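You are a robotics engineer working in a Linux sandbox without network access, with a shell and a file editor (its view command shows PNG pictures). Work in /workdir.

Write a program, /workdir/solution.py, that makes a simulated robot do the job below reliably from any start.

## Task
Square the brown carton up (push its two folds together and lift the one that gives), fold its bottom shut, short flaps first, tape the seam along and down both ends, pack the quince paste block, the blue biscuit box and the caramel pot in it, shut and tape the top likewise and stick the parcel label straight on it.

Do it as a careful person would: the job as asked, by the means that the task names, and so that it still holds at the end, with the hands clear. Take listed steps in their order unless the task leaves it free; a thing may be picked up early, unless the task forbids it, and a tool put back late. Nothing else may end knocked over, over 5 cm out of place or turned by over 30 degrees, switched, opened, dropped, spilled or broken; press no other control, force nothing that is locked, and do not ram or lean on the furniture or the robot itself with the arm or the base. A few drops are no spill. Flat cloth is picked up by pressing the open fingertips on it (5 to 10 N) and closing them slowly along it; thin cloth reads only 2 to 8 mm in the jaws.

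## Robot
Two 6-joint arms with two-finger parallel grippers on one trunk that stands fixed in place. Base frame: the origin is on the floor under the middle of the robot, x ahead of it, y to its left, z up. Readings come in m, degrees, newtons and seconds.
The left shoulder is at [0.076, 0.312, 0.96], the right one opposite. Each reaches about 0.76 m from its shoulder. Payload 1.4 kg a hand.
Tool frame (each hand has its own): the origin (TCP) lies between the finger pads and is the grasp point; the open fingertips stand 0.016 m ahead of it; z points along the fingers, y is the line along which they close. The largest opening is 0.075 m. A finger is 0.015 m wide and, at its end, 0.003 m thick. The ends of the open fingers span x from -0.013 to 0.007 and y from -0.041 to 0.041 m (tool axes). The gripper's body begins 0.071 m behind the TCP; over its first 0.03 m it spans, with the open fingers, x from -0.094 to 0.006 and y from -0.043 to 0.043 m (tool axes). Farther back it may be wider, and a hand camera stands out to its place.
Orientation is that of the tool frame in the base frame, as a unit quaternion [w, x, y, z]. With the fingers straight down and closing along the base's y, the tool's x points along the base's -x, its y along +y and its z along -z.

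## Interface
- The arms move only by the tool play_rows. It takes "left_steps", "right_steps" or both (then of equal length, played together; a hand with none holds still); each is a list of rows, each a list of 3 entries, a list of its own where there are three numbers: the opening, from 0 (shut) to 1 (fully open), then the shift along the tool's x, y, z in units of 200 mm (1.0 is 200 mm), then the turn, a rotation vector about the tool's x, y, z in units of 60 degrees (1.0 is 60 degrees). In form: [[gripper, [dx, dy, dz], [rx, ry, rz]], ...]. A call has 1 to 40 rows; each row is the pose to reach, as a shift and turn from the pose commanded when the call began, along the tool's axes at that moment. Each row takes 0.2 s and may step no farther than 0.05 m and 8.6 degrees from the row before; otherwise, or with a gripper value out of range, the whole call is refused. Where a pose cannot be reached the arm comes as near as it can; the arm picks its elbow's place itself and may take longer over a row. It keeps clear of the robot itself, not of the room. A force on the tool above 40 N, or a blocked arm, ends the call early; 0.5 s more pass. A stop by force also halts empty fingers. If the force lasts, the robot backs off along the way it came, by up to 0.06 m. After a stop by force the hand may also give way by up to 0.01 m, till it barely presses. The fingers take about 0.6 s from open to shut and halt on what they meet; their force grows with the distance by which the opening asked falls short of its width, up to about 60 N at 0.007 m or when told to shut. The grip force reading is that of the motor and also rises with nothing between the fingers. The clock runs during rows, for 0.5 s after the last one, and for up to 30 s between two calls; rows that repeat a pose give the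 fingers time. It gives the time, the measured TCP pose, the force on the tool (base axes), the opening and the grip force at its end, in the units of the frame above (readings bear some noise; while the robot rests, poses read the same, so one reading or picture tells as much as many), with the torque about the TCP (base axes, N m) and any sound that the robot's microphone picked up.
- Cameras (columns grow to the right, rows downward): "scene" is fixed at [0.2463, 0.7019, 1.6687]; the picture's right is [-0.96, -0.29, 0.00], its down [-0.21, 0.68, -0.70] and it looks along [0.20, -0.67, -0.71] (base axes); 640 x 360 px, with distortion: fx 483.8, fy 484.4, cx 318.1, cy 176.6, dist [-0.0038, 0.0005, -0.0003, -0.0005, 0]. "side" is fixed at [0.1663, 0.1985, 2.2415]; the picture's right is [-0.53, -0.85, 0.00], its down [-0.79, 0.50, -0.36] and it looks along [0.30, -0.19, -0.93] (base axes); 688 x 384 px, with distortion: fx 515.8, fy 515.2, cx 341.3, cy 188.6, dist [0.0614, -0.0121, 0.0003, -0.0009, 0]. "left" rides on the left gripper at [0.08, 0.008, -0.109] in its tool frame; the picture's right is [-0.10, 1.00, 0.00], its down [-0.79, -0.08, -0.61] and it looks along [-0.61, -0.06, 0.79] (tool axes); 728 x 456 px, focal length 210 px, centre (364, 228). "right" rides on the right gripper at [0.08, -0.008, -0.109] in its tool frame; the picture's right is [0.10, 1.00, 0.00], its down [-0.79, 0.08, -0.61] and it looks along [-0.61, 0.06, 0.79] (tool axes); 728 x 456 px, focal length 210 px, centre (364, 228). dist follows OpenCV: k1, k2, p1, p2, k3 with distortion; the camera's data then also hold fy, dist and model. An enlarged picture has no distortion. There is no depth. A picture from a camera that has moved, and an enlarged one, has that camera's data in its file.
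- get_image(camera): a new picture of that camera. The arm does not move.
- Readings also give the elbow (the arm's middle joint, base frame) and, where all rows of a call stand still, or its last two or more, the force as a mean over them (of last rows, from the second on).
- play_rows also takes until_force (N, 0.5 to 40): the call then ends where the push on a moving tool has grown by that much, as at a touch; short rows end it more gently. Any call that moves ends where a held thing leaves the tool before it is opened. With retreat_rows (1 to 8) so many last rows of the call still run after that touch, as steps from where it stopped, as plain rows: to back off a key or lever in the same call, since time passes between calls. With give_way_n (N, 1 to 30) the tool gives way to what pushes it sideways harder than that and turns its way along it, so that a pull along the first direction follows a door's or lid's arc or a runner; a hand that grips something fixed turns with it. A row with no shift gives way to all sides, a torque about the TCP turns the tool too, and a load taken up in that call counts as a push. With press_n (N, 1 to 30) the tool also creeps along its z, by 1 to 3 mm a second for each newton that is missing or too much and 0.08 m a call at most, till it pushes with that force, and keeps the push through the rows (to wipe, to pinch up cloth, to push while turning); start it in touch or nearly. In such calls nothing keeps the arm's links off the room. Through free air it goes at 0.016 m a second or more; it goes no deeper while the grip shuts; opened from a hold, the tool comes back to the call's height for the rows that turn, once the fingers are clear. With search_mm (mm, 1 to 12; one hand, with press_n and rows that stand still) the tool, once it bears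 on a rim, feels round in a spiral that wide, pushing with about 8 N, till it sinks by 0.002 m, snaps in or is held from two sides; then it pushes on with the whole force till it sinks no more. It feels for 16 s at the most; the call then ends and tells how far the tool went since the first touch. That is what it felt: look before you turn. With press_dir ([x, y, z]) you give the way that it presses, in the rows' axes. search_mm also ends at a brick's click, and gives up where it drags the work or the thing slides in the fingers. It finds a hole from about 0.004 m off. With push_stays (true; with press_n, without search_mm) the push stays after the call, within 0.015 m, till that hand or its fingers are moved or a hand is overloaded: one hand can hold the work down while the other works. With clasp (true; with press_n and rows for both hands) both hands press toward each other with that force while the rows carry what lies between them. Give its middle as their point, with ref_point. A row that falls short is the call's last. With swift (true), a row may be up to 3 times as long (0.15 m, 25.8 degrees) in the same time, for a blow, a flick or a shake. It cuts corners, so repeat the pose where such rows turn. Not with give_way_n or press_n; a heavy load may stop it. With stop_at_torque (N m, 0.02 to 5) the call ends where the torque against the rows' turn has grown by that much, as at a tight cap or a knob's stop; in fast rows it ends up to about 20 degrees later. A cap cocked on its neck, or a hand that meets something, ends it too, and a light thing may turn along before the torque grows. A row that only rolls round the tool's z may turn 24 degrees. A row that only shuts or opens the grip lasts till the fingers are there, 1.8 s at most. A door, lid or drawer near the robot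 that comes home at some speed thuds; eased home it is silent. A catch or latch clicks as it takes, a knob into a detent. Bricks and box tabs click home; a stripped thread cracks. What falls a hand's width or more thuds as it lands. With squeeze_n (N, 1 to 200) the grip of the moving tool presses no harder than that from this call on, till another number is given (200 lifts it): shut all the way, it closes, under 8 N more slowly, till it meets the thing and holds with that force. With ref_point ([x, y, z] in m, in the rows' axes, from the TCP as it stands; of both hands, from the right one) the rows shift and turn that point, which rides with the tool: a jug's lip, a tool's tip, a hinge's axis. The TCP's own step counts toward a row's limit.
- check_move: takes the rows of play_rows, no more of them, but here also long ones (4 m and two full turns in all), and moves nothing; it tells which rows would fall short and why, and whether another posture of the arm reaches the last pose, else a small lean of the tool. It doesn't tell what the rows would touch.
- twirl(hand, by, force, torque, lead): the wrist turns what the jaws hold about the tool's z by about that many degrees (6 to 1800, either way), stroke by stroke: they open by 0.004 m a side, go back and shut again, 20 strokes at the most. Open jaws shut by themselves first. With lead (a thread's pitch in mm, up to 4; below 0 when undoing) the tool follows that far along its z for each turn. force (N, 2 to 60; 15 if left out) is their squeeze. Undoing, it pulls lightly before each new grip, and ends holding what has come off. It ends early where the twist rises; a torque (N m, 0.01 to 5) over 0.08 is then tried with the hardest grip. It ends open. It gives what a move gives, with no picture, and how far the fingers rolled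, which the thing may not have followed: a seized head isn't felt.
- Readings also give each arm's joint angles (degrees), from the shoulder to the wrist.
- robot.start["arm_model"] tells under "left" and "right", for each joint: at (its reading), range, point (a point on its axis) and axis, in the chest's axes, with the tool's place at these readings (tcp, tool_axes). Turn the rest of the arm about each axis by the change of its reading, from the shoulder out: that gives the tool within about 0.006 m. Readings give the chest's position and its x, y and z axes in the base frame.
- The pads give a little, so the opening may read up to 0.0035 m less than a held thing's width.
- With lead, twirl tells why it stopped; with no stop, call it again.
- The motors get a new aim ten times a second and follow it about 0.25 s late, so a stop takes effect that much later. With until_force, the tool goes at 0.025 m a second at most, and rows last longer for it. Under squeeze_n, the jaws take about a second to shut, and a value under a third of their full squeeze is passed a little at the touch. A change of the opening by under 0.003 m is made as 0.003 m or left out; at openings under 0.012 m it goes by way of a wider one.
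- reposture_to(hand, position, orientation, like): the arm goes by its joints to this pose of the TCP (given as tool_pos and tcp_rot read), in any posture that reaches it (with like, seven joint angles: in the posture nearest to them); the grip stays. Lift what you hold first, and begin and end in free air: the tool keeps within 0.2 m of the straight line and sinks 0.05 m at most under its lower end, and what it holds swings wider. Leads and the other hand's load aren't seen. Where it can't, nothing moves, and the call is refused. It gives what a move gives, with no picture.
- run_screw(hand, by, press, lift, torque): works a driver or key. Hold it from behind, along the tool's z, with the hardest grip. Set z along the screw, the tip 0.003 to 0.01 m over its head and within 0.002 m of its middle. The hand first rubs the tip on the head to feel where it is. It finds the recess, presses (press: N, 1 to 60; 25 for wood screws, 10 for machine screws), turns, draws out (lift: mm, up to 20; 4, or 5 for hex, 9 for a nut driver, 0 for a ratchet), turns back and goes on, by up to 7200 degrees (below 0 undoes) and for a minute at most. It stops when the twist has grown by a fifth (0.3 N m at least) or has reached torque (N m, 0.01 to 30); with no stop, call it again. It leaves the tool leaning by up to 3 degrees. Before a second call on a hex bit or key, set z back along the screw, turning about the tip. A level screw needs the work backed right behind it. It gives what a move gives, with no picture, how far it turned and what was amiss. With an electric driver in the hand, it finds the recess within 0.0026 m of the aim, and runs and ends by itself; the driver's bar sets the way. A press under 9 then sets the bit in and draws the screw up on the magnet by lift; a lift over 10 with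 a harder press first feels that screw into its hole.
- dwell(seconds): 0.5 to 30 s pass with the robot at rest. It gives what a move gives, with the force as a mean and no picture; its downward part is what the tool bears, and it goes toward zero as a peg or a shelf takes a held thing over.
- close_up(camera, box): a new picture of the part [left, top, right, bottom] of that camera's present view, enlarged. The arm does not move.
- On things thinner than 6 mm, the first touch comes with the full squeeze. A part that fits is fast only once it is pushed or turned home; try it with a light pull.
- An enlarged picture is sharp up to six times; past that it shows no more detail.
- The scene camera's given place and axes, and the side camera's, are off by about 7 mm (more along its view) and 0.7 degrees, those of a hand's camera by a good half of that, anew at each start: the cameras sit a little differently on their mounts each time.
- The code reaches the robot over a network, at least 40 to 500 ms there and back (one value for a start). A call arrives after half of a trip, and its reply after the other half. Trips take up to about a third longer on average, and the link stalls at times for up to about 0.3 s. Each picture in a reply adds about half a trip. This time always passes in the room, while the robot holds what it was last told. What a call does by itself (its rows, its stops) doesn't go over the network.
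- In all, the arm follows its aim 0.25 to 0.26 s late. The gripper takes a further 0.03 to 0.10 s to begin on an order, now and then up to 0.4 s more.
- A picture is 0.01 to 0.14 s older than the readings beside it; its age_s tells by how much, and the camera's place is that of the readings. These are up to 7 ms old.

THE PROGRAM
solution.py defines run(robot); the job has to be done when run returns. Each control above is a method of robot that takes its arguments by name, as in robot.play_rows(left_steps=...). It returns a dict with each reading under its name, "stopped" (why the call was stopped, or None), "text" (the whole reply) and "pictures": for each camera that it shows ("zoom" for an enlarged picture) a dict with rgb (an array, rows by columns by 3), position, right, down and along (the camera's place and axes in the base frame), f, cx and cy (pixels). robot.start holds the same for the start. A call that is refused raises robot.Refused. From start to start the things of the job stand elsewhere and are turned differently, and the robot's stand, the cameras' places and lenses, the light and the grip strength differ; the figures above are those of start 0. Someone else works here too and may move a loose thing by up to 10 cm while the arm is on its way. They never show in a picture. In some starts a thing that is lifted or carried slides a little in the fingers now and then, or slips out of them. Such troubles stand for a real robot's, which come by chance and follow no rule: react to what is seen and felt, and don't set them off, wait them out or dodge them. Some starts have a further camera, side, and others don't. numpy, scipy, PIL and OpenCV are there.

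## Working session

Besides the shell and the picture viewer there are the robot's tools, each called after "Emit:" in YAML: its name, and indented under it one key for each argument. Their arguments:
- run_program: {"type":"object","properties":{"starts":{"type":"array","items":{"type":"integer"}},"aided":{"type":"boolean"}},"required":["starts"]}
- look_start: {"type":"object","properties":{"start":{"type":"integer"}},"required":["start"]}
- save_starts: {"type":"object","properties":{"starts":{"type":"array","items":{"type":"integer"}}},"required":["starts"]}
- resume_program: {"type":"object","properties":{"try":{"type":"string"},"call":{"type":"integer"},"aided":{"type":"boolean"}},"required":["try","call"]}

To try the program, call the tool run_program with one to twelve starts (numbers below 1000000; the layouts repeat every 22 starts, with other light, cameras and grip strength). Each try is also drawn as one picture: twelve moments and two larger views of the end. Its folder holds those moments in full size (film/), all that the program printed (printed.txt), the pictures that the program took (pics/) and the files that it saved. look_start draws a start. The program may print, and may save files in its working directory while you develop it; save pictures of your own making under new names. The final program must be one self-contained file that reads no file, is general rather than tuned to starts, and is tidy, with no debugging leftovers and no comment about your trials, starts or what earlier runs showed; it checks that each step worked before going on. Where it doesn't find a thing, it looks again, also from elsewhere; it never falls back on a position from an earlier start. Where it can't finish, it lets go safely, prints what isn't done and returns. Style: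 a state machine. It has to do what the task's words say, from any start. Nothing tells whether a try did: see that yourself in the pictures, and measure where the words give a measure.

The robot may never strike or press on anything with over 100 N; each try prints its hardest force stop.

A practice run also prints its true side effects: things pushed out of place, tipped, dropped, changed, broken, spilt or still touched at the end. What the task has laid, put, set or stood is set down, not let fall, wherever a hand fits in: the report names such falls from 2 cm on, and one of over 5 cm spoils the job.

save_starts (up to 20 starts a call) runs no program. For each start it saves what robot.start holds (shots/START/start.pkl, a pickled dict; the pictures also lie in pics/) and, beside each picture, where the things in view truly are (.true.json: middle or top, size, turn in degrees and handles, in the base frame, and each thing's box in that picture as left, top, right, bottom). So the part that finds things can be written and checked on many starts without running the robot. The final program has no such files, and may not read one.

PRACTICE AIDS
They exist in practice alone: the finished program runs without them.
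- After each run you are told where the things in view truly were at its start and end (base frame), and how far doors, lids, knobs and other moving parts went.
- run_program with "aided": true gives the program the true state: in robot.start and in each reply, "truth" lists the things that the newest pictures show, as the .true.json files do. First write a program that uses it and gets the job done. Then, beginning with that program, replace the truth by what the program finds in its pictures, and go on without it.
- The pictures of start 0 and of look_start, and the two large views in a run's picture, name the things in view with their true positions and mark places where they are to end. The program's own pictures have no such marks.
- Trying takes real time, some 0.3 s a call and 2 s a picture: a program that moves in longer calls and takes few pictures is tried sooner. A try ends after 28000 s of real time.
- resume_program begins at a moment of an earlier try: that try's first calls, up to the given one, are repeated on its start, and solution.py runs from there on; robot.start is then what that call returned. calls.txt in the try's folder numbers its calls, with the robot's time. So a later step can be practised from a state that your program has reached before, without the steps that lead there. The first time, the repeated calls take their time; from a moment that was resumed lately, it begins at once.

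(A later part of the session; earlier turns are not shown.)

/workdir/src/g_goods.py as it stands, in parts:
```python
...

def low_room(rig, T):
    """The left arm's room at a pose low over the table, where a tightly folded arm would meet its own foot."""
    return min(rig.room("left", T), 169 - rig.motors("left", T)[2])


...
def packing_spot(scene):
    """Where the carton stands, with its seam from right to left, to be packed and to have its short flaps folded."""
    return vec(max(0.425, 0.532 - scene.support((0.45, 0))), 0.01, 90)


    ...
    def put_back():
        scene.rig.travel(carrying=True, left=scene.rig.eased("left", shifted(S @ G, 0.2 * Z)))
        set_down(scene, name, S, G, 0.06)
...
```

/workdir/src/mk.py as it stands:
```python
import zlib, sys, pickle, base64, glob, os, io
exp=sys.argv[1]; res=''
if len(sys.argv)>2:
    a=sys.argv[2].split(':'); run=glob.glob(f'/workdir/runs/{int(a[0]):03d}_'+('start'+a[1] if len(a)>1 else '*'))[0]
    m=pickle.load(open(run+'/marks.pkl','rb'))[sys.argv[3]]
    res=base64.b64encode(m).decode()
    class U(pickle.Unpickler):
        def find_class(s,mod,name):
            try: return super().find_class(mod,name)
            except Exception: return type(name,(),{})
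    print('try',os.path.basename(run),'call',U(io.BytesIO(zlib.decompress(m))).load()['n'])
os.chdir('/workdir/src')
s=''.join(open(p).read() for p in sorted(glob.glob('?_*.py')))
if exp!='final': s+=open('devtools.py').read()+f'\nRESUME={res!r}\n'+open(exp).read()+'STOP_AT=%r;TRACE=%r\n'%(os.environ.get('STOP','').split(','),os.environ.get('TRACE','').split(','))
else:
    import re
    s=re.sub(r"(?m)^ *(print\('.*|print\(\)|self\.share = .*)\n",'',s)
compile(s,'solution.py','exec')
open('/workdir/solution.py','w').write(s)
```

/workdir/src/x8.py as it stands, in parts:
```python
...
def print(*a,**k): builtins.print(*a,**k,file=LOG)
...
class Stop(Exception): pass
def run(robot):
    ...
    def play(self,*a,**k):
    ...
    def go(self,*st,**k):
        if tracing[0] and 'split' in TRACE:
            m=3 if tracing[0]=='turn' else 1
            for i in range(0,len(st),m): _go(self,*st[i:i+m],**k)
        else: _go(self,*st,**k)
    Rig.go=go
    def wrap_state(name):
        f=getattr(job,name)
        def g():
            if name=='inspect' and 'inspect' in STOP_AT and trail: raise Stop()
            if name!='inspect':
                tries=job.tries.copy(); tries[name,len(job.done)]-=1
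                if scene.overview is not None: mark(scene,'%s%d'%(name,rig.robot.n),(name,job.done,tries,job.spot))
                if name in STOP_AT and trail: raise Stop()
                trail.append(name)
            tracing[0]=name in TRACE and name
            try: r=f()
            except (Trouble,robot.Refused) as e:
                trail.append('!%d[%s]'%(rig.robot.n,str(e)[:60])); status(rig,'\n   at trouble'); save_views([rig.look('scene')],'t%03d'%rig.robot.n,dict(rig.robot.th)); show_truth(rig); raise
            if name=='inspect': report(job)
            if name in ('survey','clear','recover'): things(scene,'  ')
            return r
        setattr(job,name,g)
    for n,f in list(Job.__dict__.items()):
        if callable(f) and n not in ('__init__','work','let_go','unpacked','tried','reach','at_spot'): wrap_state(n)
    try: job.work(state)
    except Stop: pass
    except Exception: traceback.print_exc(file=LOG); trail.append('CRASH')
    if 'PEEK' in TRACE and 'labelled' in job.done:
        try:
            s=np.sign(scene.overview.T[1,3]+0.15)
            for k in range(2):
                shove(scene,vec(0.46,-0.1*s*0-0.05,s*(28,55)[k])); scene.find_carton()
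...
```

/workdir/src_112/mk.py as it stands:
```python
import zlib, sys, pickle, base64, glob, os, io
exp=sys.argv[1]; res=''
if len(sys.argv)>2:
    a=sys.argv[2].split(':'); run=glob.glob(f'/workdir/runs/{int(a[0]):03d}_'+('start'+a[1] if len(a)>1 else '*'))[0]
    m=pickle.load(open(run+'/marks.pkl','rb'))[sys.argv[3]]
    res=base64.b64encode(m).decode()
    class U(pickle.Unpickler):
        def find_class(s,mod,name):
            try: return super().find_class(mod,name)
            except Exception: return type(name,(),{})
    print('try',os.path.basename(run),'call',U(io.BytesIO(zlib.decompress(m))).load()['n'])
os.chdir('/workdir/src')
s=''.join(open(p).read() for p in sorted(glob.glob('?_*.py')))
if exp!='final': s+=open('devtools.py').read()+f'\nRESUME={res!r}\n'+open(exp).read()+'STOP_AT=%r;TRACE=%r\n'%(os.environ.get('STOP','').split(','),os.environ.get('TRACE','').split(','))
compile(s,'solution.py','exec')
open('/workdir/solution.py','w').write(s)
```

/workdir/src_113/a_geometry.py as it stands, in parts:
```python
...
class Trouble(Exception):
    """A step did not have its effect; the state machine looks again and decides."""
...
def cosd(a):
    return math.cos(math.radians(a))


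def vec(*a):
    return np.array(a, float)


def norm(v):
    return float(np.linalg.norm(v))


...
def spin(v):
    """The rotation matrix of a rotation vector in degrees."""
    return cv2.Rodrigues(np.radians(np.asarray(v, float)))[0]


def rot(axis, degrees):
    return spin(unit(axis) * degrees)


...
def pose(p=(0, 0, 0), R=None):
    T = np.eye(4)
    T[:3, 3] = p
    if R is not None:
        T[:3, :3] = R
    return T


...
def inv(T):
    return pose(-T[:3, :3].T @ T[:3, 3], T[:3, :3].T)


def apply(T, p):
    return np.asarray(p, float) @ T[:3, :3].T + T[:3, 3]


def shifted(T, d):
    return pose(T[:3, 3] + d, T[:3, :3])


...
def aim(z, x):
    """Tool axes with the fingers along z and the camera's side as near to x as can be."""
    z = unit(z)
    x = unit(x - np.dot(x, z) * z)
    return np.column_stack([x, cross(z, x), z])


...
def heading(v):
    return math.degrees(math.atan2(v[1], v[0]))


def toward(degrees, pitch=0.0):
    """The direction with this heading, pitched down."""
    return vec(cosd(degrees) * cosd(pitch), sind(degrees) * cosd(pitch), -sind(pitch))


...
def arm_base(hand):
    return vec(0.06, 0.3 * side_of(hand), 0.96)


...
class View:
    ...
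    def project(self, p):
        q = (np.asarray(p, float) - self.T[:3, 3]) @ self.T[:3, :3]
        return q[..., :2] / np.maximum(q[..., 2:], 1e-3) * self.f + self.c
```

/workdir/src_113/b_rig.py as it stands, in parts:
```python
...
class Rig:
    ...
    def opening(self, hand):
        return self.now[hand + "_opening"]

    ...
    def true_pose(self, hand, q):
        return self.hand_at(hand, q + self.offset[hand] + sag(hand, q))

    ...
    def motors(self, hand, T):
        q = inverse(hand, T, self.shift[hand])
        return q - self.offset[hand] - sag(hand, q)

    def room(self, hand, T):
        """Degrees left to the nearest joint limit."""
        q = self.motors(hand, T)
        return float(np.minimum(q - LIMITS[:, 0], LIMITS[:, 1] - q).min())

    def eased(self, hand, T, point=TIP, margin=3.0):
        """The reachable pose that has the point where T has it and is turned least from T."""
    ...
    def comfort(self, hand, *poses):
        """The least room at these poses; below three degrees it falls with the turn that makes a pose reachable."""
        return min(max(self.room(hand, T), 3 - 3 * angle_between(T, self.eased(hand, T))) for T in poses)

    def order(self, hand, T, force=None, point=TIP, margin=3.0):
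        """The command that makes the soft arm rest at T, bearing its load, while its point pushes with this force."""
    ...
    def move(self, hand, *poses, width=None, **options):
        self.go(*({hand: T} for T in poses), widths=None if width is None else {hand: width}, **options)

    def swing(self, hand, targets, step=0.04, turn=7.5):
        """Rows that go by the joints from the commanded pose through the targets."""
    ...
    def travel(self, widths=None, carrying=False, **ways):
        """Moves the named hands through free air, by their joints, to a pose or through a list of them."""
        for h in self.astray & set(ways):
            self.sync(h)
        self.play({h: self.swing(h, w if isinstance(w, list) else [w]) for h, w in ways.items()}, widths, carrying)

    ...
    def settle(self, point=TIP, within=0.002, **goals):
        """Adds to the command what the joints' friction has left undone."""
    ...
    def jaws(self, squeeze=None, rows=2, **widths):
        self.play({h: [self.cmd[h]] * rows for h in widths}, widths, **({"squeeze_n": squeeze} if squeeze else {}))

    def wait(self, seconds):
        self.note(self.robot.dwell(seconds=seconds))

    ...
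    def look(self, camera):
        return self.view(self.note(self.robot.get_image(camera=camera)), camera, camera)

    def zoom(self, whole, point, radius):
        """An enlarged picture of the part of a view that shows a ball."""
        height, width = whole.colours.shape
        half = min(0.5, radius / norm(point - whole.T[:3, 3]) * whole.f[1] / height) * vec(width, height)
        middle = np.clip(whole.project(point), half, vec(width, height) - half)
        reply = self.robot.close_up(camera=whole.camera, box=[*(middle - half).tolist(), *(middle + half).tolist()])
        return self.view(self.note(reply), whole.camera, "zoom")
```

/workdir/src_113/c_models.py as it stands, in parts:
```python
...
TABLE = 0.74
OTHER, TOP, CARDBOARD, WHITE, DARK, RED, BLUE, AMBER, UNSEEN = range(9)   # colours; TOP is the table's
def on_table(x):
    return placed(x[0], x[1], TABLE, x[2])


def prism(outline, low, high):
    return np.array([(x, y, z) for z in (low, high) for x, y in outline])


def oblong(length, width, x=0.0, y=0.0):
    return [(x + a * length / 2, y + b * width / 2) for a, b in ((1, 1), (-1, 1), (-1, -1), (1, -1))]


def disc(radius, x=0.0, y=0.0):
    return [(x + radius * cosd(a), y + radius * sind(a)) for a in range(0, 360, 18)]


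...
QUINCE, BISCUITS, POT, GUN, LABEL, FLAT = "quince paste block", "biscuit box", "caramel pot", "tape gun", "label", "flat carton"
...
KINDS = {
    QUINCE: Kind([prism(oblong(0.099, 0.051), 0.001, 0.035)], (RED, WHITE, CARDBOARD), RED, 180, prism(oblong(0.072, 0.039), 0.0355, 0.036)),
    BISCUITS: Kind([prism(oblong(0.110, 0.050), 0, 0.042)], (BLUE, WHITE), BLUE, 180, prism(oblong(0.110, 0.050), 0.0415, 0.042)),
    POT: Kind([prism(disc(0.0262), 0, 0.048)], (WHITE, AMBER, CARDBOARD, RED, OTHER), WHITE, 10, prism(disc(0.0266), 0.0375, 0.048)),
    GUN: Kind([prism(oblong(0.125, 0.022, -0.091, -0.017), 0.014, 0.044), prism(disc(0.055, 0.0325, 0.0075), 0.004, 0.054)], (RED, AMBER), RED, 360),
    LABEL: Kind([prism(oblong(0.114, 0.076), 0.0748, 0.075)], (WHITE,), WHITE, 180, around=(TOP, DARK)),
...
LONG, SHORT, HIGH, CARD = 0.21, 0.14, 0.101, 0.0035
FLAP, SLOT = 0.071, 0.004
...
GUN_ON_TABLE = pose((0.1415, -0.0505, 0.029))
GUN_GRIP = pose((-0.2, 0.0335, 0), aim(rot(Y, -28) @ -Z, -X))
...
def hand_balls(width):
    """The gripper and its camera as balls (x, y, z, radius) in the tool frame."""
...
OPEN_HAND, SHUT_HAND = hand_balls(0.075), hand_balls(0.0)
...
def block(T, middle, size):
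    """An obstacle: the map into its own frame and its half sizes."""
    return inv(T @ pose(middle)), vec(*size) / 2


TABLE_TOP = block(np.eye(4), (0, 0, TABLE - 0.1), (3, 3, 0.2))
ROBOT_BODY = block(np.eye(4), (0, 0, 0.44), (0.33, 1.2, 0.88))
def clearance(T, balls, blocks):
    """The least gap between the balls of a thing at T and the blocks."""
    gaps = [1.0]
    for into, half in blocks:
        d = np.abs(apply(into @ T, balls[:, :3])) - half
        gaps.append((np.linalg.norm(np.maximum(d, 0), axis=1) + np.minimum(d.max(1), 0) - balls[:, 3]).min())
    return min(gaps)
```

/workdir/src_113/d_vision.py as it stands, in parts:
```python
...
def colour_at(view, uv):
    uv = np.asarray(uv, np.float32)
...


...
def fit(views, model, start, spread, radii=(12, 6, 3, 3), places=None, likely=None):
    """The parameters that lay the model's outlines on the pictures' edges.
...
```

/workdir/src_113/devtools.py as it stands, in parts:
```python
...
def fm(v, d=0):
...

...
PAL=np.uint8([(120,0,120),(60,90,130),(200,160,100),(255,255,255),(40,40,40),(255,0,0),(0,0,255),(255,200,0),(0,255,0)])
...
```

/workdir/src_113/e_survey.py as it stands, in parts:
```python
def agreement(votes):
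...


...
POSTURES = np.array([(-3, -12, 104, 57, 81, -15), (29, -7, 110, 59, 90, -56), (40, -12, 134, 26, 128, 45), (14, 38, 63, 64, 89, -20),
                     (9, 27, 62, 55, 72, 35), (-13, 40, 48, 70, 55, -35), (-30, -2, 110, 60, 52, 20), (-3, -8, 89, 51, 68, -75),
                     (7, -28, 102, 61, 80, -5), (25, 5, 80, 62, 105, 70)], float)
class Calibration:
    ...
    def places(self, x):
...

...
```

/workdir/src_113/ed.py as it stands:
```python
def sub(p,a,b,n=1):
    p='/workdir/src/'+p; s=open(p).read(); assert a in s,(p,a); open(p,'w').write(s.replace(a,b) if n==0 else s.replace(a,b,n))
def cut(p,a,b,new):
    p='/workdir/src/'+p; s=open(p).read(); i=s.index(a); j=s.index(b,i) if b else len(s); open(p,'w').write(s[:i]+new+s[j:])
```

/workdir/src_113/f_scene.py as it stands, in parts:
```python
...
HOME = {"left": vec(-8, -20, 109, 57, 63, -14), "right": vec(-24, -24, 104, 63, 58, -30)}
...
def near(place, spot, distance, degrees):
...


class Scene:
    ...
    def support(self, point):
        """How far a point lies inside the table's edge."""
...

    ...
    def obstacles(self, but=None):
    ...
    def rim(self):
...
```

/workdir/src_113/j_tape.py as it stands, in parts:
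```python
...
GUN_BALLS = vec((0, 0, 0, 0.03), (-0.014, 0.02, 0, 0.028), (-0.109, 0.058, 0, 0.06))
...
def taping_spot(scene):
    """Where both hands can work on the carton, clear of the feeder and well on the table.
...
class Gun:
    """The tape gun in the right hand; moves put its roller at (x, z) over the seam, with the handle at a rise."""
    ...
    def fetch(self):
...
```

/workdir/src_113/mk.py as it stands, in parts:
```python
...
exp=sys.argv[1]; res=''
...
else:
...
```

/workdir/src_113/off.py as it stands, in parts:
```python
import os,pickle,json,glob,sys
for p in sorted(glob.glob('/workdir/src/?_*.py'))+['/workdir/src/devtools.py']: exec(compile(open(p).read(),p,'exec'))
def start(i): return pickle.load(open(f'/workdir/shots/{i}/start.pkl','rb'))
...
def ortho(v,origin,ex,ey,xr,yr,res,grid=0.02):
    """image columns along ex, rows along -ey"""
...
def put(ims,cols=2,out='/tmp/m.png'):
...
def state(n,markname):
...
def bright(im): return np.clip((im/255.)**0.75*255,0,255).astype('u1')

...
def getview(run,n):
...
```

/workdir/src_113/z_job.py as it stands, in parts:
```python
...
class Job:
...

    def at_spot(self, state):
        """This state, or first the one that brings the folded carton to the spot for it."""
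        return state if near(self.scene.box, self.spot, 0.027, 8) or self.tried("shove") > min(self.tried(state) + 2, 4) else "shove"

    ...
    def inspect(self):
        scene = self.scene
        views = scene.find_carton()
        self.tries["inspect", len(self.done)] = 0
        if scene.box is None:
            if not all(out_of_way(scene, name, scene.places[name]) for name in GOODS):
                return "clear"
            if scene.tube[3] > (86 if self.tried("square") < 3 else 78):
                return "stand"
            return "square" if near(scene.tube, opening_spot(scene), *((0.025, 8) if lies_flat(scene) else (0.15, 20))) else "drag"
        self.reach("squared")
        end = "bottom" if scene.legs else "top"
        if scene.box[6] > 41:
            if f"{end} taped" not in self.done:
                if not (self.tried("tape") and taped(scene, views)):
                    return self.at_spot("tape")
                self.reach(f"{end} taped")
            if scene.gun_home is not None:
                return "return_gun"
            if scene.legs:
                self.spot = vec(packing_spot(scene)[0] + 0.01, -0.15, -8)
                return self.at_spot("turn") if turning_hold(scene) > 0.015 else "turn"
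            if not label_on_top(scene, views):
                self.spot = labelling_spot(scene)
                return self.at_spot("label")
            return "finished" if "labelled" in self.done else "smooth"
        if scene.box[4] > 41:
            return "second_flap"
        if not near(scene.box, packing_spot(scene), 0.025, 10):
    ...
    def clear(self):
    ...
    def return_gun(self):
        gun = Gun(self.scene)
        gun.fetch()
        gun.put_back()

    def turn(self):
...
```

```bash
cd /workdir/src; cat >> /tmp/t1.py <<'E'
E
python3 - <<'E'
src=open('/tmp/t1.py').read().split('ims=[]')[0]; exec(src)
ims=[]
S=on_table((0.63,-0.276,-122))
for r,n in (('118:120',537),('118:120',540)):
    v=getview(r,n); ims.append(ortho(v,apply(S,0.05*Z),S[:3,0],S[:3,1],(-0.19,0.19),(-0.11,0.11),0.0007))
for r,n in (('118:120',527),('118:121',522)):
    v=getview(r,n); ims+= [cv2.resize(bright(v.rgb),(543,315)),cv2.resize(PAL[v.colours],(543,315))]
put(ims,2)
E
```

```text
(no output)
```

View /tmp/m.png

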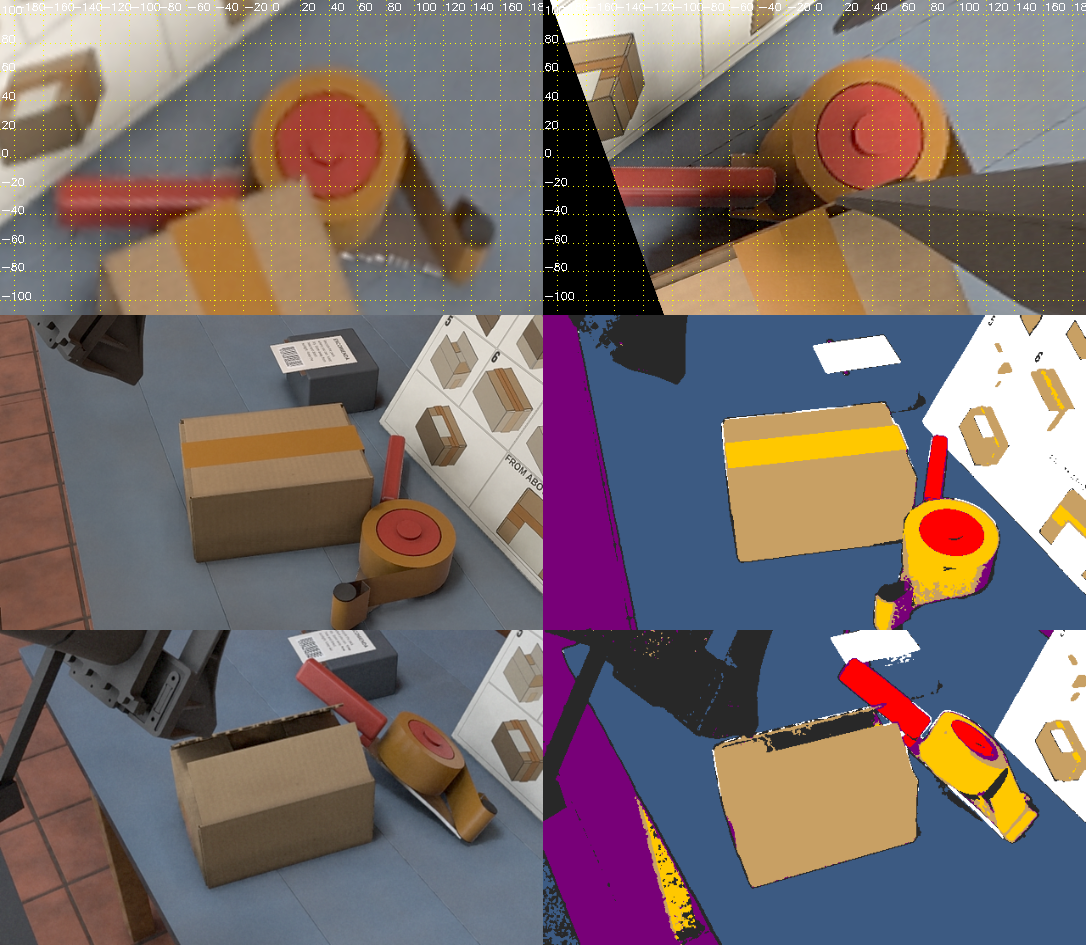

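```bash
cd /workdir/src; sed -n 30,41p d_vision.py; sed -n 200,225p a_geometry.py; cat > /tmp/t2.py <<'E'
exec(open('/workdir/src/off.py').read())
GUN_HULL = np.concatenate([*KINDS[GUN].bodies, prism(oblong(0.03, 0.05, 0.139, -0.037), 0, 0.058)])
HUB = prism(disc(0.036, 0.0325, 0.0075), 0.053, 0.054)
GUN_MARKS = {RED: vec(*[(x, -0.017, 0.029) for x in np.linspace(-0.145, -0.04, 8)], *[(x, y, 0.054) for x, y in disc(0.022, 0.0325, 0.0075)[::5]]),
             AMBER: vec(*[(x, y, 0.045) for x, y in disc(0.048, 0.0325, 0.0075)[::4]], (0.095, 0.0, 0.029), (0.11, -0.025, 0.029), (0.135, -0.052, 0.029))}
def resting(place, roll=0, pitch=0):
    T = on_table(place) @ pose(R=rot(Y, pitch) @ rot(X, roll)) @ pose(-0.029 * Z)
    return shifted(T, (TABLE - apply(T, GUN_HULL)[:, 2].min()) * Z)
def likeness(views, S, shifts=np.zeros((1, 3))):
    total = 0
    for view, (colour, marks) in itertools.product(views, GUN_MARKS.items()):
        found = colour_at(view, view.project(apply(S, marks) + shifts[:, None]))
        total = total + (found == colour).sum(1) - (found == TOP).sum(1)
    return total
def see_gun(views, S, *wide):
    def frame(x): return S @ pose(x[:3], spin(x[3:]))
    def parts(x):
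        handle, roll, hub = (apply(frame(x), body) for body in (*KINDS[GUN].bodies, HUB))
        return [([handle], (RED,), (TOP, WHITE, CARDBOARD, DARK)), ([roll], (AMBER,), (TOP, WHITE)), ([hub], (RED,), (AMBER,))]
    x, votes = fit(views, parts, np.zeros(6), (0.02, 0.02, 0.02, 15, 15, 15), (*wide, 12, 6, 3, 3))
    return frame(x), votes
def locate(views, middle, reach, step):
    shifts = vec(*[(x, y, 0) for x, y in itertools.product(np.arange(-reach, reach, step), repeat=2)])
    guesses = []
    for yaw, roll, pitch in itertools.product(range(0, 360, 12), (0, 90, 180, 270), (0, 25)):
        S = resting((*middle[:2], yaw), roll, pitch)
        scores = likeness(views, S, shifts)
        guesses.append((scores.max(), shifted(S, shifts[np.argmax(scores)]),roll,pitch))
    F=[(*see_gun(views, S, 24),sc,ro,pi) for sc, S,ro,pi in sorted(guesses, key=lambda g: -g[0])[:8]]
    return F
if __name__=='__main__':
  for r,ns in (('118:120',[534,535,536,537]),('118:120',[527,528,529]),('118:120',[528,529,531]),('118:121',[481,482,483,484]),('118:121',[481,482,483]),('118:121',[522,523,524]),('118:121',[482,483,487,492,497])):
    V=[getview(r,n) for n in ns]; t=time.time()
    F=locate(V,(0.6,-0.4),0.44,0.02); print(r,ns,'%.1fs'%(time.time()-t))
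    for S,v,sc,ro,pi in F[:5]: print('  ',ro,pi,sc,likeness(V,S),v.astype(int).tolist(),fm(1000*apply(S,0.029*Z)),'%.0f %.0f'%(heading(S[:3,0]),math.degrees(math.acos(S[2,2]))),fm(1000*apply(S,(-0.0934,-0.017,0.029))))
E
python3 /tmp/t2.py
```

```text
def colour_at(view, uv):
    uv = np.asarray(uv, np.float32)
    return cv2.remap(view.colours, uv[..., 0], uv[..., 1], cv2.INTER_NEAREST, borderValue=UNSEEN)


def among(found, colours):
    table = np.zeros(UNSEEN + 1, bool)
    table[list(colours)] = True
    return table[found]



class View:
    """A picture with its camera's place; maps between pixels and the base frame."""

    def __init__(self, picture, camera):
        self.camera, self.joints, self.colours = camera, None, None
        self.rgb = np.ascontiguousarray(picture["rgb"])
        axes = np.column_stack([picture["right"], picture["down"], picture["along"]])
        self.T = self.seat = pose(picture["position"], Rotation.from_matrix(axes).as_matrix())
        self.f = vec(picture["f"], picture.get("fy", picture["f"]))
        self.c = vec(picture["cx"], picture["cy"]) - 0.5
        if picture.get("dist") is not None:
            K = np.array([[self.f[0], 0, self.c[0]], [0, self.f[1], self.c[1]], [0, 0, 1]])
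            self.rgb = cv2.undistort(self.rgb, K, np.asarray(picture["dist"], float))

    def project(self, p):
        q = (np.asarray(p, float) - self.T[:3, 3]) @ self.T[:3, :3]
        return q[..., :2] / np.maximum(q[..., 2:], 1e-3) * self.f + self.c

118:120 [534, 535, 536, 537] 1.7s
   0 0 42 [46] [[42, 2], [52, 2], [58, 0]] (626,-280,767) -122 2 (661,-192,766)
   180 0 30 [19] [[24, 14], [20, 24], [0, 9]] (624,-278,773) -110 170 (671,-197,759)
   0 0 29 [46] [[42, 2], [51, 2], [58, 0]] (626,-280,767) -122 2 (661,-192,766)
   90 0 24 [23] [[6, 15], [11, 13], [0, 0]] (577,-209,795) 126 94 (630,-284,773)
   90 0 24 [23] [[6, 15], [9, 13], [0, 0]] (577,-211,794) 126 94 (630,-286,774)
118:120 [527, 528, 529] 1.3s
   0 0 29 [31] [[42, 5], [48, 1], [60, 0]] (627,-280,767) -121 1 (660,-191,768)
   90 0 20 [17] [[7, 20], [11, 14], [0, 0]] (577,-198,798) 122 95 (626,-278,780)
   0 0 20 [30] [[41, 5], [48, 1], [60, 0]] (627,-280,767) -121 1 (661,-191,768)
   180 0 20 [18] [[39, 4], [5, 26], [2, 8]] (615,-232,779) -122 167 (677,-164,757)
   180 0 19 [17] [[0, 4], [8, 47], [55, 0]] (652,-305,812) -160 176 (746,-289,815)
118:120 [528, 529, 531] 1.3s
   0 0 22 [28] [[10, 2], [23, 3], [31, 1]] (634,-281,761) -128 4 (678,-196,756)
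   0 0 21 [29] [[11, 2], [20, 4], [28, 3]] (636,-280,761) -127 3 (679,-196,757)
   0 0 20 [21] [[1, 6], [24, 1], [32, 0]] (652,-303,766) 179 2 (746,-288,769)
   0 0 20 [29] [[12, 2], [21, 5], [29, 2]] (637,-280,760) -127 3 (680,-196,756)
   0 0 18 [16] [[1, 9], [23, 1], [33, 0]] (651,-309,768) 169 3 (746,-310,771)
118:121 [481, 482, 483, 484] 1.6s
   270 25 35 [50] [[55, 2], [20, 10], [11, 10]] (669,-192,806) -59 66 (620,-125,851)
   270 25 34 [52] [[54, 1], [22, 8], [7, 14]] (666,-190,805) -61 62 (618,-122,851)
   180 25 32 [45] [[44, 5], [38, 6], [0, 4]] (672,-186,803) -43 147 (624,-118,847)
   0 25 31 [61] [[75, 1], [40, 7], [27, 5]] (670,-190,805) -61 33 (617,-126,851)
   180 25 30 [44] [[45, 5], [38, 7], [0, 5]] (672,-186,803) -44 147 (624,-117,847)
118:121 [481, 482, 483] 1.2s
   180 25 24 [36] [[43, 1], [21, 3], [0, 0]] (668,-187,805) -46 146 (622,-116,848)
   180 25 24 [36] [[40, 2], [21, 4], [0, 0]] (670,-186,804) -44 146 (623,-117,848)
   270 25 23 [35] [[49, 1], [6, 7], [2, 8]] (662,-191,805) -62 60 (616,-123,853)
   270 25 23 [35] [[48, 1], [13, 7], [5, 5]] (667,-192,807) -60 66 (619,-124,852)
   0 25 22 [43] [[52, 1], [25, 3], [7, 5]] (669,-193,806) -62 33 (617,-127,851)
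118:121 [522, 523, 524] 1.2s
   180 25 25 [36] [[47, 15], [33, 5], [0, 0]] (669,-188,806) -44 146 (620,-119,849)
   270 0 24 [29] [[35, 14], [22, 7], [7, 1]] (650,-215,829) -71 66 (614,-132,858)
   0 25 24 [42] [[65, 2], [44, 3], [18, 5]] (669,-193,806) -62 34 (617,-128,852)
   270 25 24 [33] [[41, 17], [29, 7], [9, 6]] (661,-201,816) -66 65 (618,-124,853)
   180 25 23 [23] [[55, 15], [4, 25], [0, 6]] (627,-187,825) -64 157 (605,-102,863)
118:121 [482, 483, 487, 492, 497] 2.1s
   180 25 44 [43] [[49, 10], [0, 28], [0, 37]] (684,-34,826) 51 159 (615,-91,858)
   180 25 43 [40] [[56, 4], [0, 20], [0, 30]] (675,-30,829) 58 160 (614,-96,858)
   270 0 42 [45] [[75, 12], [9, 16], [0, 2]] (653,-176,794) -92 84 (655,-88,827)
   180 25 42 [49] [[101, 2], [25, 24], [0, 0]] (642,-206,816) -63 150 (617,-121,851)
   180 25 42 [49] [[97, 2], [27, 22], [0, 0]] (640,-208,818) -63 149 (615,-124,853)
```

```bash
cd /workdir; cp -r src src_118; cd src; cat > j_z_gun.py <<'E'


# ================================================================ getting the gun back after a fall

GUN_HULL = np.concatenate([*KINDS[GUN].bodies, prism(oblong(0.03, 0.05, 0.139, -0.037), 0, 0.058)])
GUN_HUB = prism(disc(0.036, 0.0325, 0.0075), 0.053, 0.054)
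GUN_MARKS = {RED: vec(*[(x, -0.017, 0.029) for x in np.linspace(-0.145, -0.04, 8)],
                      *[(x, y, 0.054) for x, y in disc(0.022, 0.0325, 0.0075)[::5]]),
             AMBER: vec(*[(x, y, 0.045) for x, y in disc(0.048, 0.0325, 0.0075)[::4]],
                        (0.095, 0.0, 0.029), (0.11, -0.025, 0.029), (0.135, -0.052, 0.029))}


def resting(place, roll=0, pitch=0):
    """The frame of a gun that touches the table, rolled about its length and with its handle raised by the pitch."""
    T = on_table(place) @ pose(R=rot(Y, pitch) @ rot(X, roll)) @ pose(-0.029 * Z)
    return shifted(T, (TABLE - apply(T, GUN_HULL)[:, 2].min()) * Z)


def gun_likeness(views, S, shifts=np.zeros((1, 3))):
    """For each shift of a frame, how many of the gun's marks show their colour, less those that show the bare table."""
    total = 0
    for view, (colour, marks) in itertools.product(views, GUN_MARKS.items()):
        found = colour_at(view, view.project(apply(S, marks) + shifts[:, None]))
        total += (found == colour).sum(1) - (found == TOP).sum(1)
    return total


def fit_gun(views, S):
    """The gun's frame near a guess, and how well the pictures agree with it."""
    def parts(x):
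        handle, roll, hub = (apply(S @ pose(x[:3], spin(x[3:])), body) for body in (*KINDS[GUN].bodies, GUN_HUB))
        return [([handle], (RED,), (TOP, WHITE, CARDBOARD, DARK)), ([roll], (AMBER,), (TOP, WHITE)), ([hub], (RED,), (AMBER,))]
    x, votes = fit(views, parts, np.zeros(6), (0.02, 0.02, 0.02, 15, 15, 15), (24, 12, 6, 3, 3))
    return S @ pose(x[:3], spin(x[3:])), agreement(votes[:2].sum(0))


def search_gun(views, middle, reach):
    """The same without a guess, in a square round a point."""
    shifts = vec(*itertools.product(*[np.linspace(-reach, reach, 45)] * 2, [0]))

    def best(S):
        scores = gun_likeness(views, S, shifts)
        return shifted(S, shifts[np.argmax(scores)]), scores.max()
    guesses = [max((best(resting((*middle[:2], yaw), roll, pitch)) for yaw in range(0, 360, 12)), key=lambda guess: guess[1])[0]
               for roll in (0, 90, 180, 270) for pitch in (0, 25)]
    return max((fit_gun(views, S) for S in guesses), key=lambda found: gun_likeness(views, found[0])[0])


def find_gun(scene):
    """The gun's frame, however it has come to lie."""
    rig, views = scene.rig, []
    for q in (HOME["right"], *POSTURES[[1, 3, 5]]):
        rig.travel(right=rig.true_pose("right", q))
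        views += [rig.look(camera) for camera in (["right"] if views else rig.cameras)]
        middle = search_gun(views, (0.6, -0.4), 0.44)[0][:3, 3]
        S, share = search_gun(views + [rig.zoom(scene.overview, middle, 0.24)], middle, 0.15)
        print('   gun', show_gun(rig, S), '%.2f' % share)
        if share > 0.6:
            scene.places[GUN] = vec(*S[:2, 3], heading(S[:3, 0]))
            return S
    raise Trouble("the gun is not to be seen")


def handle_grips(rig, S, blocks):
    """The ways to take the handle of a gun that lies at S, from any of its sides, best first, as (grip, thickness)."""
    grips, roll = [], block(S, (0.0325, 0.0075, 0.029), (0.1, 0.1, 0.05))
    for side, tilt, camera in itertools.product((0, 90, 180, 270), range(-50, 51, 10), (X, -X)):
        G, thickness = GUN_ON_TABLE @ pose(GUN_GRIP[:3, 3], rot(X, side) @ rot(Y, tilt) @ aim(-Z, camera)), 0.03 if side % 180 else 0.022
        if (S @ G)[2, 2] < -0.4 and rig.comfort("right", S @ G) > -40:
            T = rig.eased("right", S @ G)
            gap = min(clearance(T @ pose(-back * Z), hand_balls(thickness + 0.026), blocks + [roll]) for back in (0, 0.03, 0.06))
            if gap > 0.006:
                grips.append((min(rig.comfort("right", S @ G), 15) + 1000 * min(gap, 0.015), G, thickness))
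    return [grip[1:] for grip in sorted(grips, key=lambda grip: -grip[0])]


def gun_way(rig, S, E, G, blocks):
    """The hand's poses that carry the gun from over S to over E, as low as the other things allow, or None."""
    balls = np.vstack([np.column_stack([apply(inv(G), GUN_HULL), np.zeros(len(GUN_HULL))]), hand_balls(0.03)])
    for lift, delay in itertools.product((0.04, 0.09, 0.15, 0.22), (1, 3, 0.4)):
        a, b = (rig.motors("right", rig.eased("right", shifted(F @ G, lift * Z))) for F in (S, E))
        way = [rig.true_pose("right", a + (b - a) * vec(s, s, s, s, s, s ** delay)) for s in np.linspace(0, 1, 15)]
        if all(clearance(T, balls, blocks) > min(0.012, clearance(way[0], balls, blocks) - 0.003) for T in way):
            return way
    return None


def plan_return(scene, S):
    """How one grip brings the gun nearest to lying as it belongs: the grip, its thickness, the hand's way and the gun's last frame."""
    rig, home, peak = scene.rig, scene.gun_home, FLAP * cosd(min(scene.box[[4, 6]]))
    things = scene.obstacles(GUN) + [block(scene.rim(), (0, 0, -0.1), (LONG + 0.008, SHORT + 0.008, 0.21)),
                                     block(scene.rim(), (0, 0, 0), (LONG, 0.08, 2 * abs(peak))), ROBOT_BODY]
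    blocks, inward = things + [TABLE_TOP], toward(heading(arm_base("right") - home))
    grips = handle_grips(rig, S, blocks)
    for roll, turn, nearer in itertools.product((0, 35, -35, 90, -90), sorted(range(-160, 181, 20), key=abs), (0, 0.07, 0.14)):
        E = resting(home + nearer * inward + turn * Z, roll)
        if scene.support(E[:2, 3]) > 0.1 and clearance(E @ GUN_ON_TABLE, GUN_BALLS, things) > 0.01:
            for G, thickness in grips:
                if low_room(rig, E @ G, "right") > 1 and clearance(E @ G, OPEN_HAND, blocks) > 0.003:
                    way = gun_way(rig, S, E, G, blocks)
                    if way:
                        print('   return', roll, turn, nearer, fm((S @ G)[:3, 2], 2), 'lift%.0f' % (1000 * (way[0] - S @ G)[2, 3]))
                        return G, thickness, way, E
    return None


def shift_gun(scene, S, G, thickness, way, E):
    """Takes the gun that lies at S and leaves it at E."""
    rig = scene.rig

    def backed(F, up=0.0):
        return rig.eased("right", shifted(rig.eased("right", F @ G) @ pose(-0.05 * Z), up * Z))
    rig.travel({"right": thickness + 0.026}, right=[backed(S, up) for up in (0.2, 0.12, 0.04)])
    seen, share = fit_gun(scene.views(S[:3, 3], 0.24, ["right"]), S)
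    print('   gun', show_gun(rig, seen), '%.2f' % share)
    if share < 0.5 or norm(((seen - S) @ G)[:3, 3]) > 0.025:
        raise Trouble("the gun has moved")
    P = rig.eased("right", seen @ G)
    rig.move("right", backed(seen), step=0.015)
    rig.settle(right=backed(seen))
    rig.move("right", P, step=0.008)
    rig.settle(within=0.003, right=P)
    rig.jaws(200, right=0)
    if not 0.016 < rig.opening("right") < 0.036:
        raise Trouble("the gun is not in the jaws")
    rig.load["right"] = (4.5 * Z, apply(inv(G), (0.0265, 0, 0.029)))
    way = [rig.order("right", T) for T in (*way, shifted(E @ G, 0.02 * Z))]
    rig.load["right"] = None
    rig.move("right", *way, step=0.02, carrying=True)
    rig.move("right", shifted(E @ G, -0.002 * Z), step=0.008)
    rig.go({"right": E @ G, "width": {"right": 0.066}}, step=0.0003)
    rig.move("right", backed(E), backed(E, 0.15), step=0.015)


def return_gun(scene):
    """Brings the gun back to where and how it lay, grip by grip; tells whether the hand had room for that."""
    for _ in range(5):
        S = find_gun(scene)
        if S[2, 2] > 0.97 and near(scene.places[GUN], scene.gun_home, 0.025, 15):
            scene.gun_home = None
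            return True
        plan = plan_return(scene, S)
        if plan is None:
            return False
        shift_gun(scene, S, *plan)
    raise Trouble("the gun is not back in its place")
E
cat > /tmp/e.py <<'E'
from ed import *
sub('g_goods.py','''def low_room(rig, T):
    """The left arm's room at a pose low over the table, where a tightly folded arm would meet its own foot."""
    return min(rig.room("left", T), 169 - rig.motors("left", T)[2])''','''def low_room(rig, T, hand="left"):
    """An arm's room at a pose low over the table, where a tightly folded arm would meet its own foot."""
    return min(rig.room(hand, T), 169 - rig.motors(hand, T)[2])''')
sub('z_job.py','''        if scene.box[6] > 41:
            if f"{end} taped" not in self.done:''','''        if scene.gun_home is not None:
            return "return_gun"
        if scene.box[6] > 41:
            if f"{end} taped" not in self.done:''')
sub('z_job.py','''            if scene.gun_home is not None:
                return "return_gun"
            if scene.legs:''','''            if scene.legs:''')
sub('z_job.py','''        gun = Gun(self.scene)
        gun.fetch()
        gun.put_back()
''','''        if return_gun(self.scene):
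            self.spot = taping_spot(self.scene)
            return "inspect"
        self.spot = vec(packing_spot(self.scene)[0], -0.03, 0)
        return self.at_spot("return_gun")
''')
open('devtools.py','a').write('''
def show_gun(rig, S):
    t = rig.robot.th.get('red tape gun'); h = apply(S, (-0.0934, -0.017, 0.029)); m = apply(S, 0.029 * Z)
    s = fm(1000 * m) + 'y%.0f r%.0f p%.0f' % (heading(S[:3, 0]), math.degrees(math.atan2(S[2, 1], S[2, 2])), -math.degrees(math.asin(S[2, 0])))
    return s if t is None else s + ' e' + fm(1000 * (m - t['centre'])) + fm(1000 * (h - t['handles'][0])) + ' tilt%.0f' % t['tilt']
''')
sub('x8.py','''    def wrap_state(name):''','''    drops=[t for t in TRACE if t.startswith('D:')]; _tape=tape_seam
    def dropping(scene):
        if not drops:
            if 'ONLY' in TRACE: raise Stop()
            return _tape(scene)
        d=[float(a) for a in drops.pop(0).split(':')[1:]]; job.tries.clear(); print('DROP',d)
        gun=Gun(scene); gun.fetch(); path=rig.swing('right',[gun.order(0.12,0.03,50,aside=-0.15)])
        rig.play({'right':path[:max(1,int(len(path)*d[0]))]})
        if len(d)>1: rig.move('right',gun.order(d[1],0.075,55,aside=d[4]),gun.order(d[1],d[2],d[3],aside=d[4]))
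        rig.jaws(right=0.029); rig.wait(1); rig.jaws(right=0); raise Trouble('dropped')
    globals()['tape_seam']=dropping
    def wrap_state(name):''')
E
PYTHONPATH=. python3 /tmp/e.py; cat > /tmp/t3.py <<'E'
exec(open('/workdir/src/off.py').read())
for r,m,ns in (('118:120','tape529',[527,528,529]),('118:121','tape476',[522,523,524])):
    sc,rig=state(r,m); V=[getview(r,n) for n in ns]; t=time.time()
    S,a=search_gun(V,(0.6,-0.4),0.44); print(fm(1000*S[:3,3]),heading(S[:3,0]),a,time.time()-t, sc.gun_home); t=time.time()
    p=plan_return(sc,S); print(p is not None,time.time()-t)
    sc.box[:3]=0.425,-0.03,0; t=time.time()
    p=plan_return(sc,S); print(p is not None,time.time()-t)
E
python3 /tmp/t3.py
```

```text
(627,-280,738) -121.21294765434368 0.8333333333333334 1.3111929893493652 [ 0.5156 -0.5124 -2.8015]
False 0.23316311836242676
   return 0 40 0 (0.27,0.43,-0.86) lift89
True 0.28777003288269043
(653,-189,782) -62.00299544349335 0.8650793650793651 1.312135934829712 [ 0.5421 -0.5488 25.9049]
False 0.21050190925598145
   return -35 -20 0 (0.79,-0.24,-0.56) lift150
True 0.3540067672729492
```

```bash
cd /workdir/src; cat > /tmp/e.py <<'E'
from ed import *
sub('z_job.py','''            self.spot = taping_spot(self.scene)
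            return "inspect"
        self.spot = vec(''','''            self.spot = taping_spot(self.scene)
            self.forget("return_gun", "shove")
            return "inspect"
        self.spot = vec(''')
sub('z_job.py','''        self.tries["inspect", len(self.done)] = 0
''','''        self.forget("inspect")
''')
sub('z_job.py','''    def at_spot(self, state):''','''    def forget(self, *states):
        for state in states:
            self.tries[state, len(self.done)] = 0

    def at_spot(self, state):''')
E
PYTHONPATH=. python3 /tmp/e.py; TRACE=INSPECT python3 mk.py x8.py 118:120 tape529
```

```text
try 118_start120 call 529
```

Emit:
resume_program:
  try: "118_start120"
  call: 529
  aided: true

```text
start 120: the program ran to its end; ended at 931 s after 4 calls; force stops 0; side effects: none; picture: runs/119_start120/film.png
truly, at the start (base frame, m): brown carton middle [0.455, -0.154, 0.742], turned -81.0 degrees; quince paste block middle [0.459, 0.045, 0.758], turned -88.0 degrees; brown carton inside top [0.411, -0.161, 0.813], turned -81.0 degrees; blue biscuit box middle [0.495, 0.232, 0.761], turned -64.0 degrees; caramel pot middle [0.326, 0.126, 0.764], turned -66.0 degrees; parcel label middle [0.642, 0.044, 0.815], turned -95.0 degrees; brown carton left bottom flap middle [0.368, -0.133, 0.748], turned to 0.0 degrees (shut 90.0, open 0.0); brown carton front bottom flap middle [0.37, -0.168, 0.742], turned to 0.0 degrees (shut 90.0, open 0.0); brown carton left wall middle [0.45, -0.119, 0.748], turned to 2.0 degrees (shut 90.0, open 0.0); brown carton back bottom flap middle [0.393, -0.306, 0.751], turned to 0.0 degrees (shut 90.0, open 0.0); brown carton right bottom flap middle [0.403, -0.34, 0.744], turned to -0.0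 degrees (shut 90.0, open 0.0); brown carton back wall middle [0.478, -0.292, 0.751], turned to 178.0 degrees (shut 90.0, open 0.0); brown carton left top flap middle [0.531, -0.106, 0.748], turned to 0.0 degrees (shut 90.0, open 0.0); brown carton right wall middle [0.484, -0.327, 0.744], turned to 2.0 degrees (shut 90.0, open 0.0); brown carton front top flap middle [0.541, -0.14, 0.742], turned to 0.0 degrees (shut 90.0, open 0.0); brown carton back top flap middle [0.563, -0.278, 0.751], turned to 0.0 degrees (shut 90.0, open 0.0)
truly, at the end (base frame, m): brown carton middle [0.511, -0.103, 0.792], turned -10.0 degrees; quince paste block middle [0.519, -0.177, 0.806], turned 170.0 degrees; brown carton inside top [0.499, -0.174, 0.748], turned -10.0 degrees; blue biscuit box middle [0.528, -0.179, 0.768], turned 170.0 degrees; caramel pot middle [0.433, -0.166, 0.771], turned -46.0 degrees; parcel label middle [0.642, 0.044, 0.815], turned -95.0 degrees; brown carton left top flap middle [0.429, -0.162, 0.839], turned to 90.0 degrees (shut 90.0, open 0.0); brown carton back top flap middle [0.493, -0.21, 0.843], turned to 90.3 degrees (shut 90.0, open 0.0); brown carton back wall middle [0.487, -0.245, 0.792], turned to 90.4 degrees (shut 90.0, open 0.0); brown carton left wall middle [0.394, -0.156, 0.792], turned to 89.6 degrees (shut 90.0, open 0.0); brown carton front top flap middle [0.505, -0.139, 0.843], turned to 90.3 degrees (shut 90.0, open 0.0); brown carton right top flap middle [0.569, -0.187, 0.839], turned to 90.0 degrees (shut 90.0, open 0.0); brown carton left bottom flap middle [0.429, -0.162, 0.745], turned to 89.7 degrees (shut 90.0, open 0.0); brown carton back bottom flap middle [0.493, -0.21, 0.742], turned to 90.0 degrees (shut 90.0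, open 0.0); brown carton right wall middle [0.604, -0.193, 0.792], turned to 89.6 degrees (shut 90.0, open 0.0); brown carton front bottom flap middle [0.505, -0.139, 0.742], turned to 90.0 degrees (shut 90.0, open 0.0)
truly, parts that move: brown carton left bottom flap turns from 90 (shut) to 0 (open) degrees: 0 at the start, 0 to 117.3 on the way, 89.7 at the end; brown carton front bottom flap turns from 90 (shut) to 0 (open) degrees: 0 at the start, -1.1 to 90.4 on the way, 90 at the end; brown carton left wall turns from 90 (shut) to 0 (open) degrees: 2 at the start, 2 to 135 on the way, 89.6 at the end; brown carton back bottom flap turns from 90 (shut) to 0 (open) degrees: 0 at the start, -12.4 to 90.4 on the way, 90 at the end; brown carton right bottom flap turns from 90 (shut) to 0 (open) degrees: -0 at the start, -0 to 117.7 on the way, 89.7 at the end; brown carton back wall turns from 90 (shut) to 0 (open) degrees: 178 at the start, 45 to 178 on the way, 90.4 at the end; brown carton left top flap turns from 90 (shut) to 0 (open) degrees: 0 at the start, -73.6 to 117.7 on the way, 90 at the end; brown carton right wall turns from 90 (shut) to 0 (open) degrees: 2 at the start, 2 to 135 on the way, 89.6 at the end
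CRASH 1 6
```

```bash
cd /workdir/runs; tail -12 119_start120/log.txt | cut -c1-200
```

```text
    try: job.work(state)
         ~~~~~~~~^^^^^^^
  File "solution.py", line 2405, in work
    state = getattr(self, state)() or "inspect"
            ~~~~~~~~~~~~~~~~~~~~^^
  File "solution.py", line 2840, in g
    try: r=f()
           ~^^
  File "solution.py", line 2463, in inspect
    self.forget("inspect")
    ~~~~~~~~~~~^^^^^^^^^^^
TypeError: run.<locals>.wrap_state.<locals>.g() takes 0 positional arguments but 1 was given
```

```bash
cd /workdir/src; sed -i "s/'tried','reach','at_spot')/'tried','reach','at_spot','forget')/" x8.py; TRACE=INSPECT python3 mk.py x8.py 118:120 tape529
```

```text
try 118_start120 call 529
```

Emit:
resume_program:
  try: "118_start120"
  call: 529
  aided: true

```text
start 120: the program ran to its end; ended at 1078 s after 104 calls; force stops 0; side effects: none; picture: runs/120_start120/film.png
truly, at the start (base frame, m): brown carton middle [0.455, -0.154, 0.742], turned -81.0 degrees; quince paste block middle [0.459, 0.045, 0.758], turned -88.0 degrees; brown carton inside top [0.411, -0.161, 0.813], turned -81.0 degrees; blue biscuit box middle [0.495, 0.232, 0.761], turned -64.0 degrees; caramel pot middle [0.326, 0.126, 0.764], turned -66.0 degrees; parcel label middle [0.642, 0.044, 0.815], turned -95.0 degrees; brown carton left bottom flap middle [0.368, -0.133, 0.748], turned to 0.0 degrees (shut 90.0, open 0.0); brown carton front bottom flap middle [0.37, -0.168, 0.742], turned to 0.0 degrees (shut 90.0, open 0.0); brown carton left wall middle [0.45, -0.119, 0.748], turned to 2.0 degrees (shut 90.0, open 0.0); brown carton back bottom flap middle [0.393, -0.306, 0.751], turned to 0.0 degrees (shut 90.0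, open 0.0); brown carton right bottom flap middle [0.403, -0.34, 0.744], turned to -0.0 degrees (shut 90.0, open 0.0); brown carton back wall middle [0.478, -0.292, 0.751], turned to 178.0 degrees (shut 90.0, open 0.0); brown carton left top flap middle [0.531, -0.106, 0.748], turned to 0.0 degrees (shut 90.0, open 0.0); brown carton right wall middle [0.484, -0.327, 0.744], turned to 2.0 degrees (shut 90.0, open 0.0); brown carton front top flap middle [0.541, -0.14, 0.742], turned to 0.0 degrees (shut 90.0, open 0.0); brown carton back top flap middle [0.563, -0.278, 0.751], turned to 0.0 degrees (shut 90.0, open 0.0)
truly, at the end (base frame, m): brown carton middle [0.509, -0.109, 0.792], turned -11.0 degrees; parcel label middle [0.642, 0.044, 0.815], turned -95.0 degrees; brown carton left top flap middle [0.426, -0.166, 0.839], turned to 89.9 degrees (shut 90.0, open 0.0); brown carton back top flap middle [0.49, -0.215, 0.843], turned to 90.2 degrees (shut 90.0, open 0.0); brown carton back wall middle [0.483, -0.25, 0.792], turned to 90.4 degrees (shut 90.0, open 0.0); brown carton left wall middle [0.391, -0.16, 0.792], turned to 89.6 degrees (shut 90.0, open 0.0); brown carton front top flap middle [0.502, -0.144, 0.843], turned to 90.2 degrees (shut 90.0, open 0.0); brown carton right top flap middle [0.566, -0.193, 0.839], turned to 89.9 degrees (shut 90.0, open 0.0); brown carton right wall middle [0.601, -0.2, 0.792], turned to 89.6 degrees (shut 90.0, open 0.0); red tape gun middle [0.63, -0.277, 0.769], turned -122.0 degrees
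truly, parts that move: brown carton left bottom flap turns from 90 (shut) to 0 (open) degrees: 0 at the start, 0 to 0 on the way, 0 at the end; brown carton front bottom flap turns from 90 (shut) to 0 (open) degrees: 0 at the start, 0 to 90 on the way, 90 at the end; brown carton left wall turns from 90 (shut) to 0 (open) degrees: 2 at the start, 2 to 89.6 on the way, 89.6 at the end; brown carton back bottom flap turns from 90 (shut) to 0 (open) degrees: 0 at the start, 0 to 0 on the way, 0 at the end; brown carton right bottom flap turns from 90 (shut) to 0 (open) degrees: -0 at the start, -0 to -0 on the way, -0 at the end; brown carton back wall turns from 90 (shut) to 0 (open) degrees: 178 at the start, 90.4 to 178 on the way, 90.4 at the end; brown carton left top flap turns from 90 (shut) to 0 (open) degrees: 0 at the start, 0 to 90 on the way, 89.9 at the end; brown carton right wall turns from 90 (shut) to 0 (open) degrees: 2 at the start, 2 to 89.6 on the way, 89.6 at the end
smooth run 11 6
```

```bash
cd /workdir/runs; cat 120_start120/log.txt | cut -c1-260
```

```text
   box (499,-174,-10,90,90,90,90,90) e (-4,-2,0,-0,2,-8,-2,1)  a0.96
   goods
MARK return_gun533 t930
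   gun (626,-280,767)y-121 r1 p0 e(-4,-4,-2)(-4,-5,-2) tilt0 0.86
MARK shove539 t932
   confirm (0,-1,-0) 0.93
   box (498,-176,-10,90,90,90,90,90) e (-3,-2,-0,-0,0,-8,-3,1)  a0.97
   goods
MARK return_gun551 t958
   gun (626,-281,768)y-121 r1 p1 e(-4,-5,-1)(-5,-6,-1) tilt0 0.88
MARK shove557 t960
   confirm (-1,-1,-0) 0.92
   box (497,-177,-10,90,90,90,90,90) e (-3,-2,-0,0,0,-8,-2,1)  a0.97
   goods
MARK return_gun569 t986
   gun (626,-282,768)y-121 r1 p1 e(-4,-6,-1)(-5,-6,-1) tilt0 0.89
MARK shove575 t988
   confirm (-0,-0,0) 0.93
   box (497,-178,-11,90,90,90,90,90) e (-3,-2,-0,-0,1,-8,-3,2)  a0.97
   goods
MARK return_gun589 t1015
   gun (626,-282,768)y-121 r1 p1 e(-4,-6,-1)(-5,-6,-0) tilt0 0.88
MARK shove595 t1017
   confirm (-0,0,0) 0.92
   box (496,-179,-11,90,90,90,90,90) e (-3,-2,-0,-0,-0,-8,-3,2)  a0.97
   goods
MARK return_gun609 t1045
   gun (627,-281,768)y-121 r1 p1 e(-3,-5,-1)(-5,-5,-1) tilt0 0.88
MARK shove615 t1047
   confirm (-0,-0,-0) 0.91
   box (496,-180,-11,90,90,90,90,90) e (-3,-2,0,-0,-0,-8,-3,3)  a0.97
   goods
MARK return_gun627 t1072
   gun (627,-282,768)y-121 r1 p1 e(-3,-5,-1)(-5,-5,-0) tilt0 0.89
Given up at 'return_gun'. Not done: top taped, labelled.
```

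```bash
cd /workdir/runs; for d in 118_start1* 112_* 100_*; do [ -f $d/log.txt ] && awk -v d=$d '/^   box/{if(s){print d, "  ", p, "->", $2; s=0} p=$2} /MARK shove/{s=1} /MARK (turn|pack|tape)/{last=$2} s&&/MARK shove/{p=p" "last}' $d/log.txt; done | head -50
```

```text
118_start117    (425,-266,-22,90,90,90,90,90) tape204 -> (462,-158,-9,90,90,90,90,90)
112_start74    (442,-270,-25,90,90,90,90,90) tape277 -> (486,-152,-9,90,90,90,90,90)
112_start97    (454,-277,-27,90,90,90,90,90) tape193 -> (504,-159,-9,90,90,90,90,90)
```

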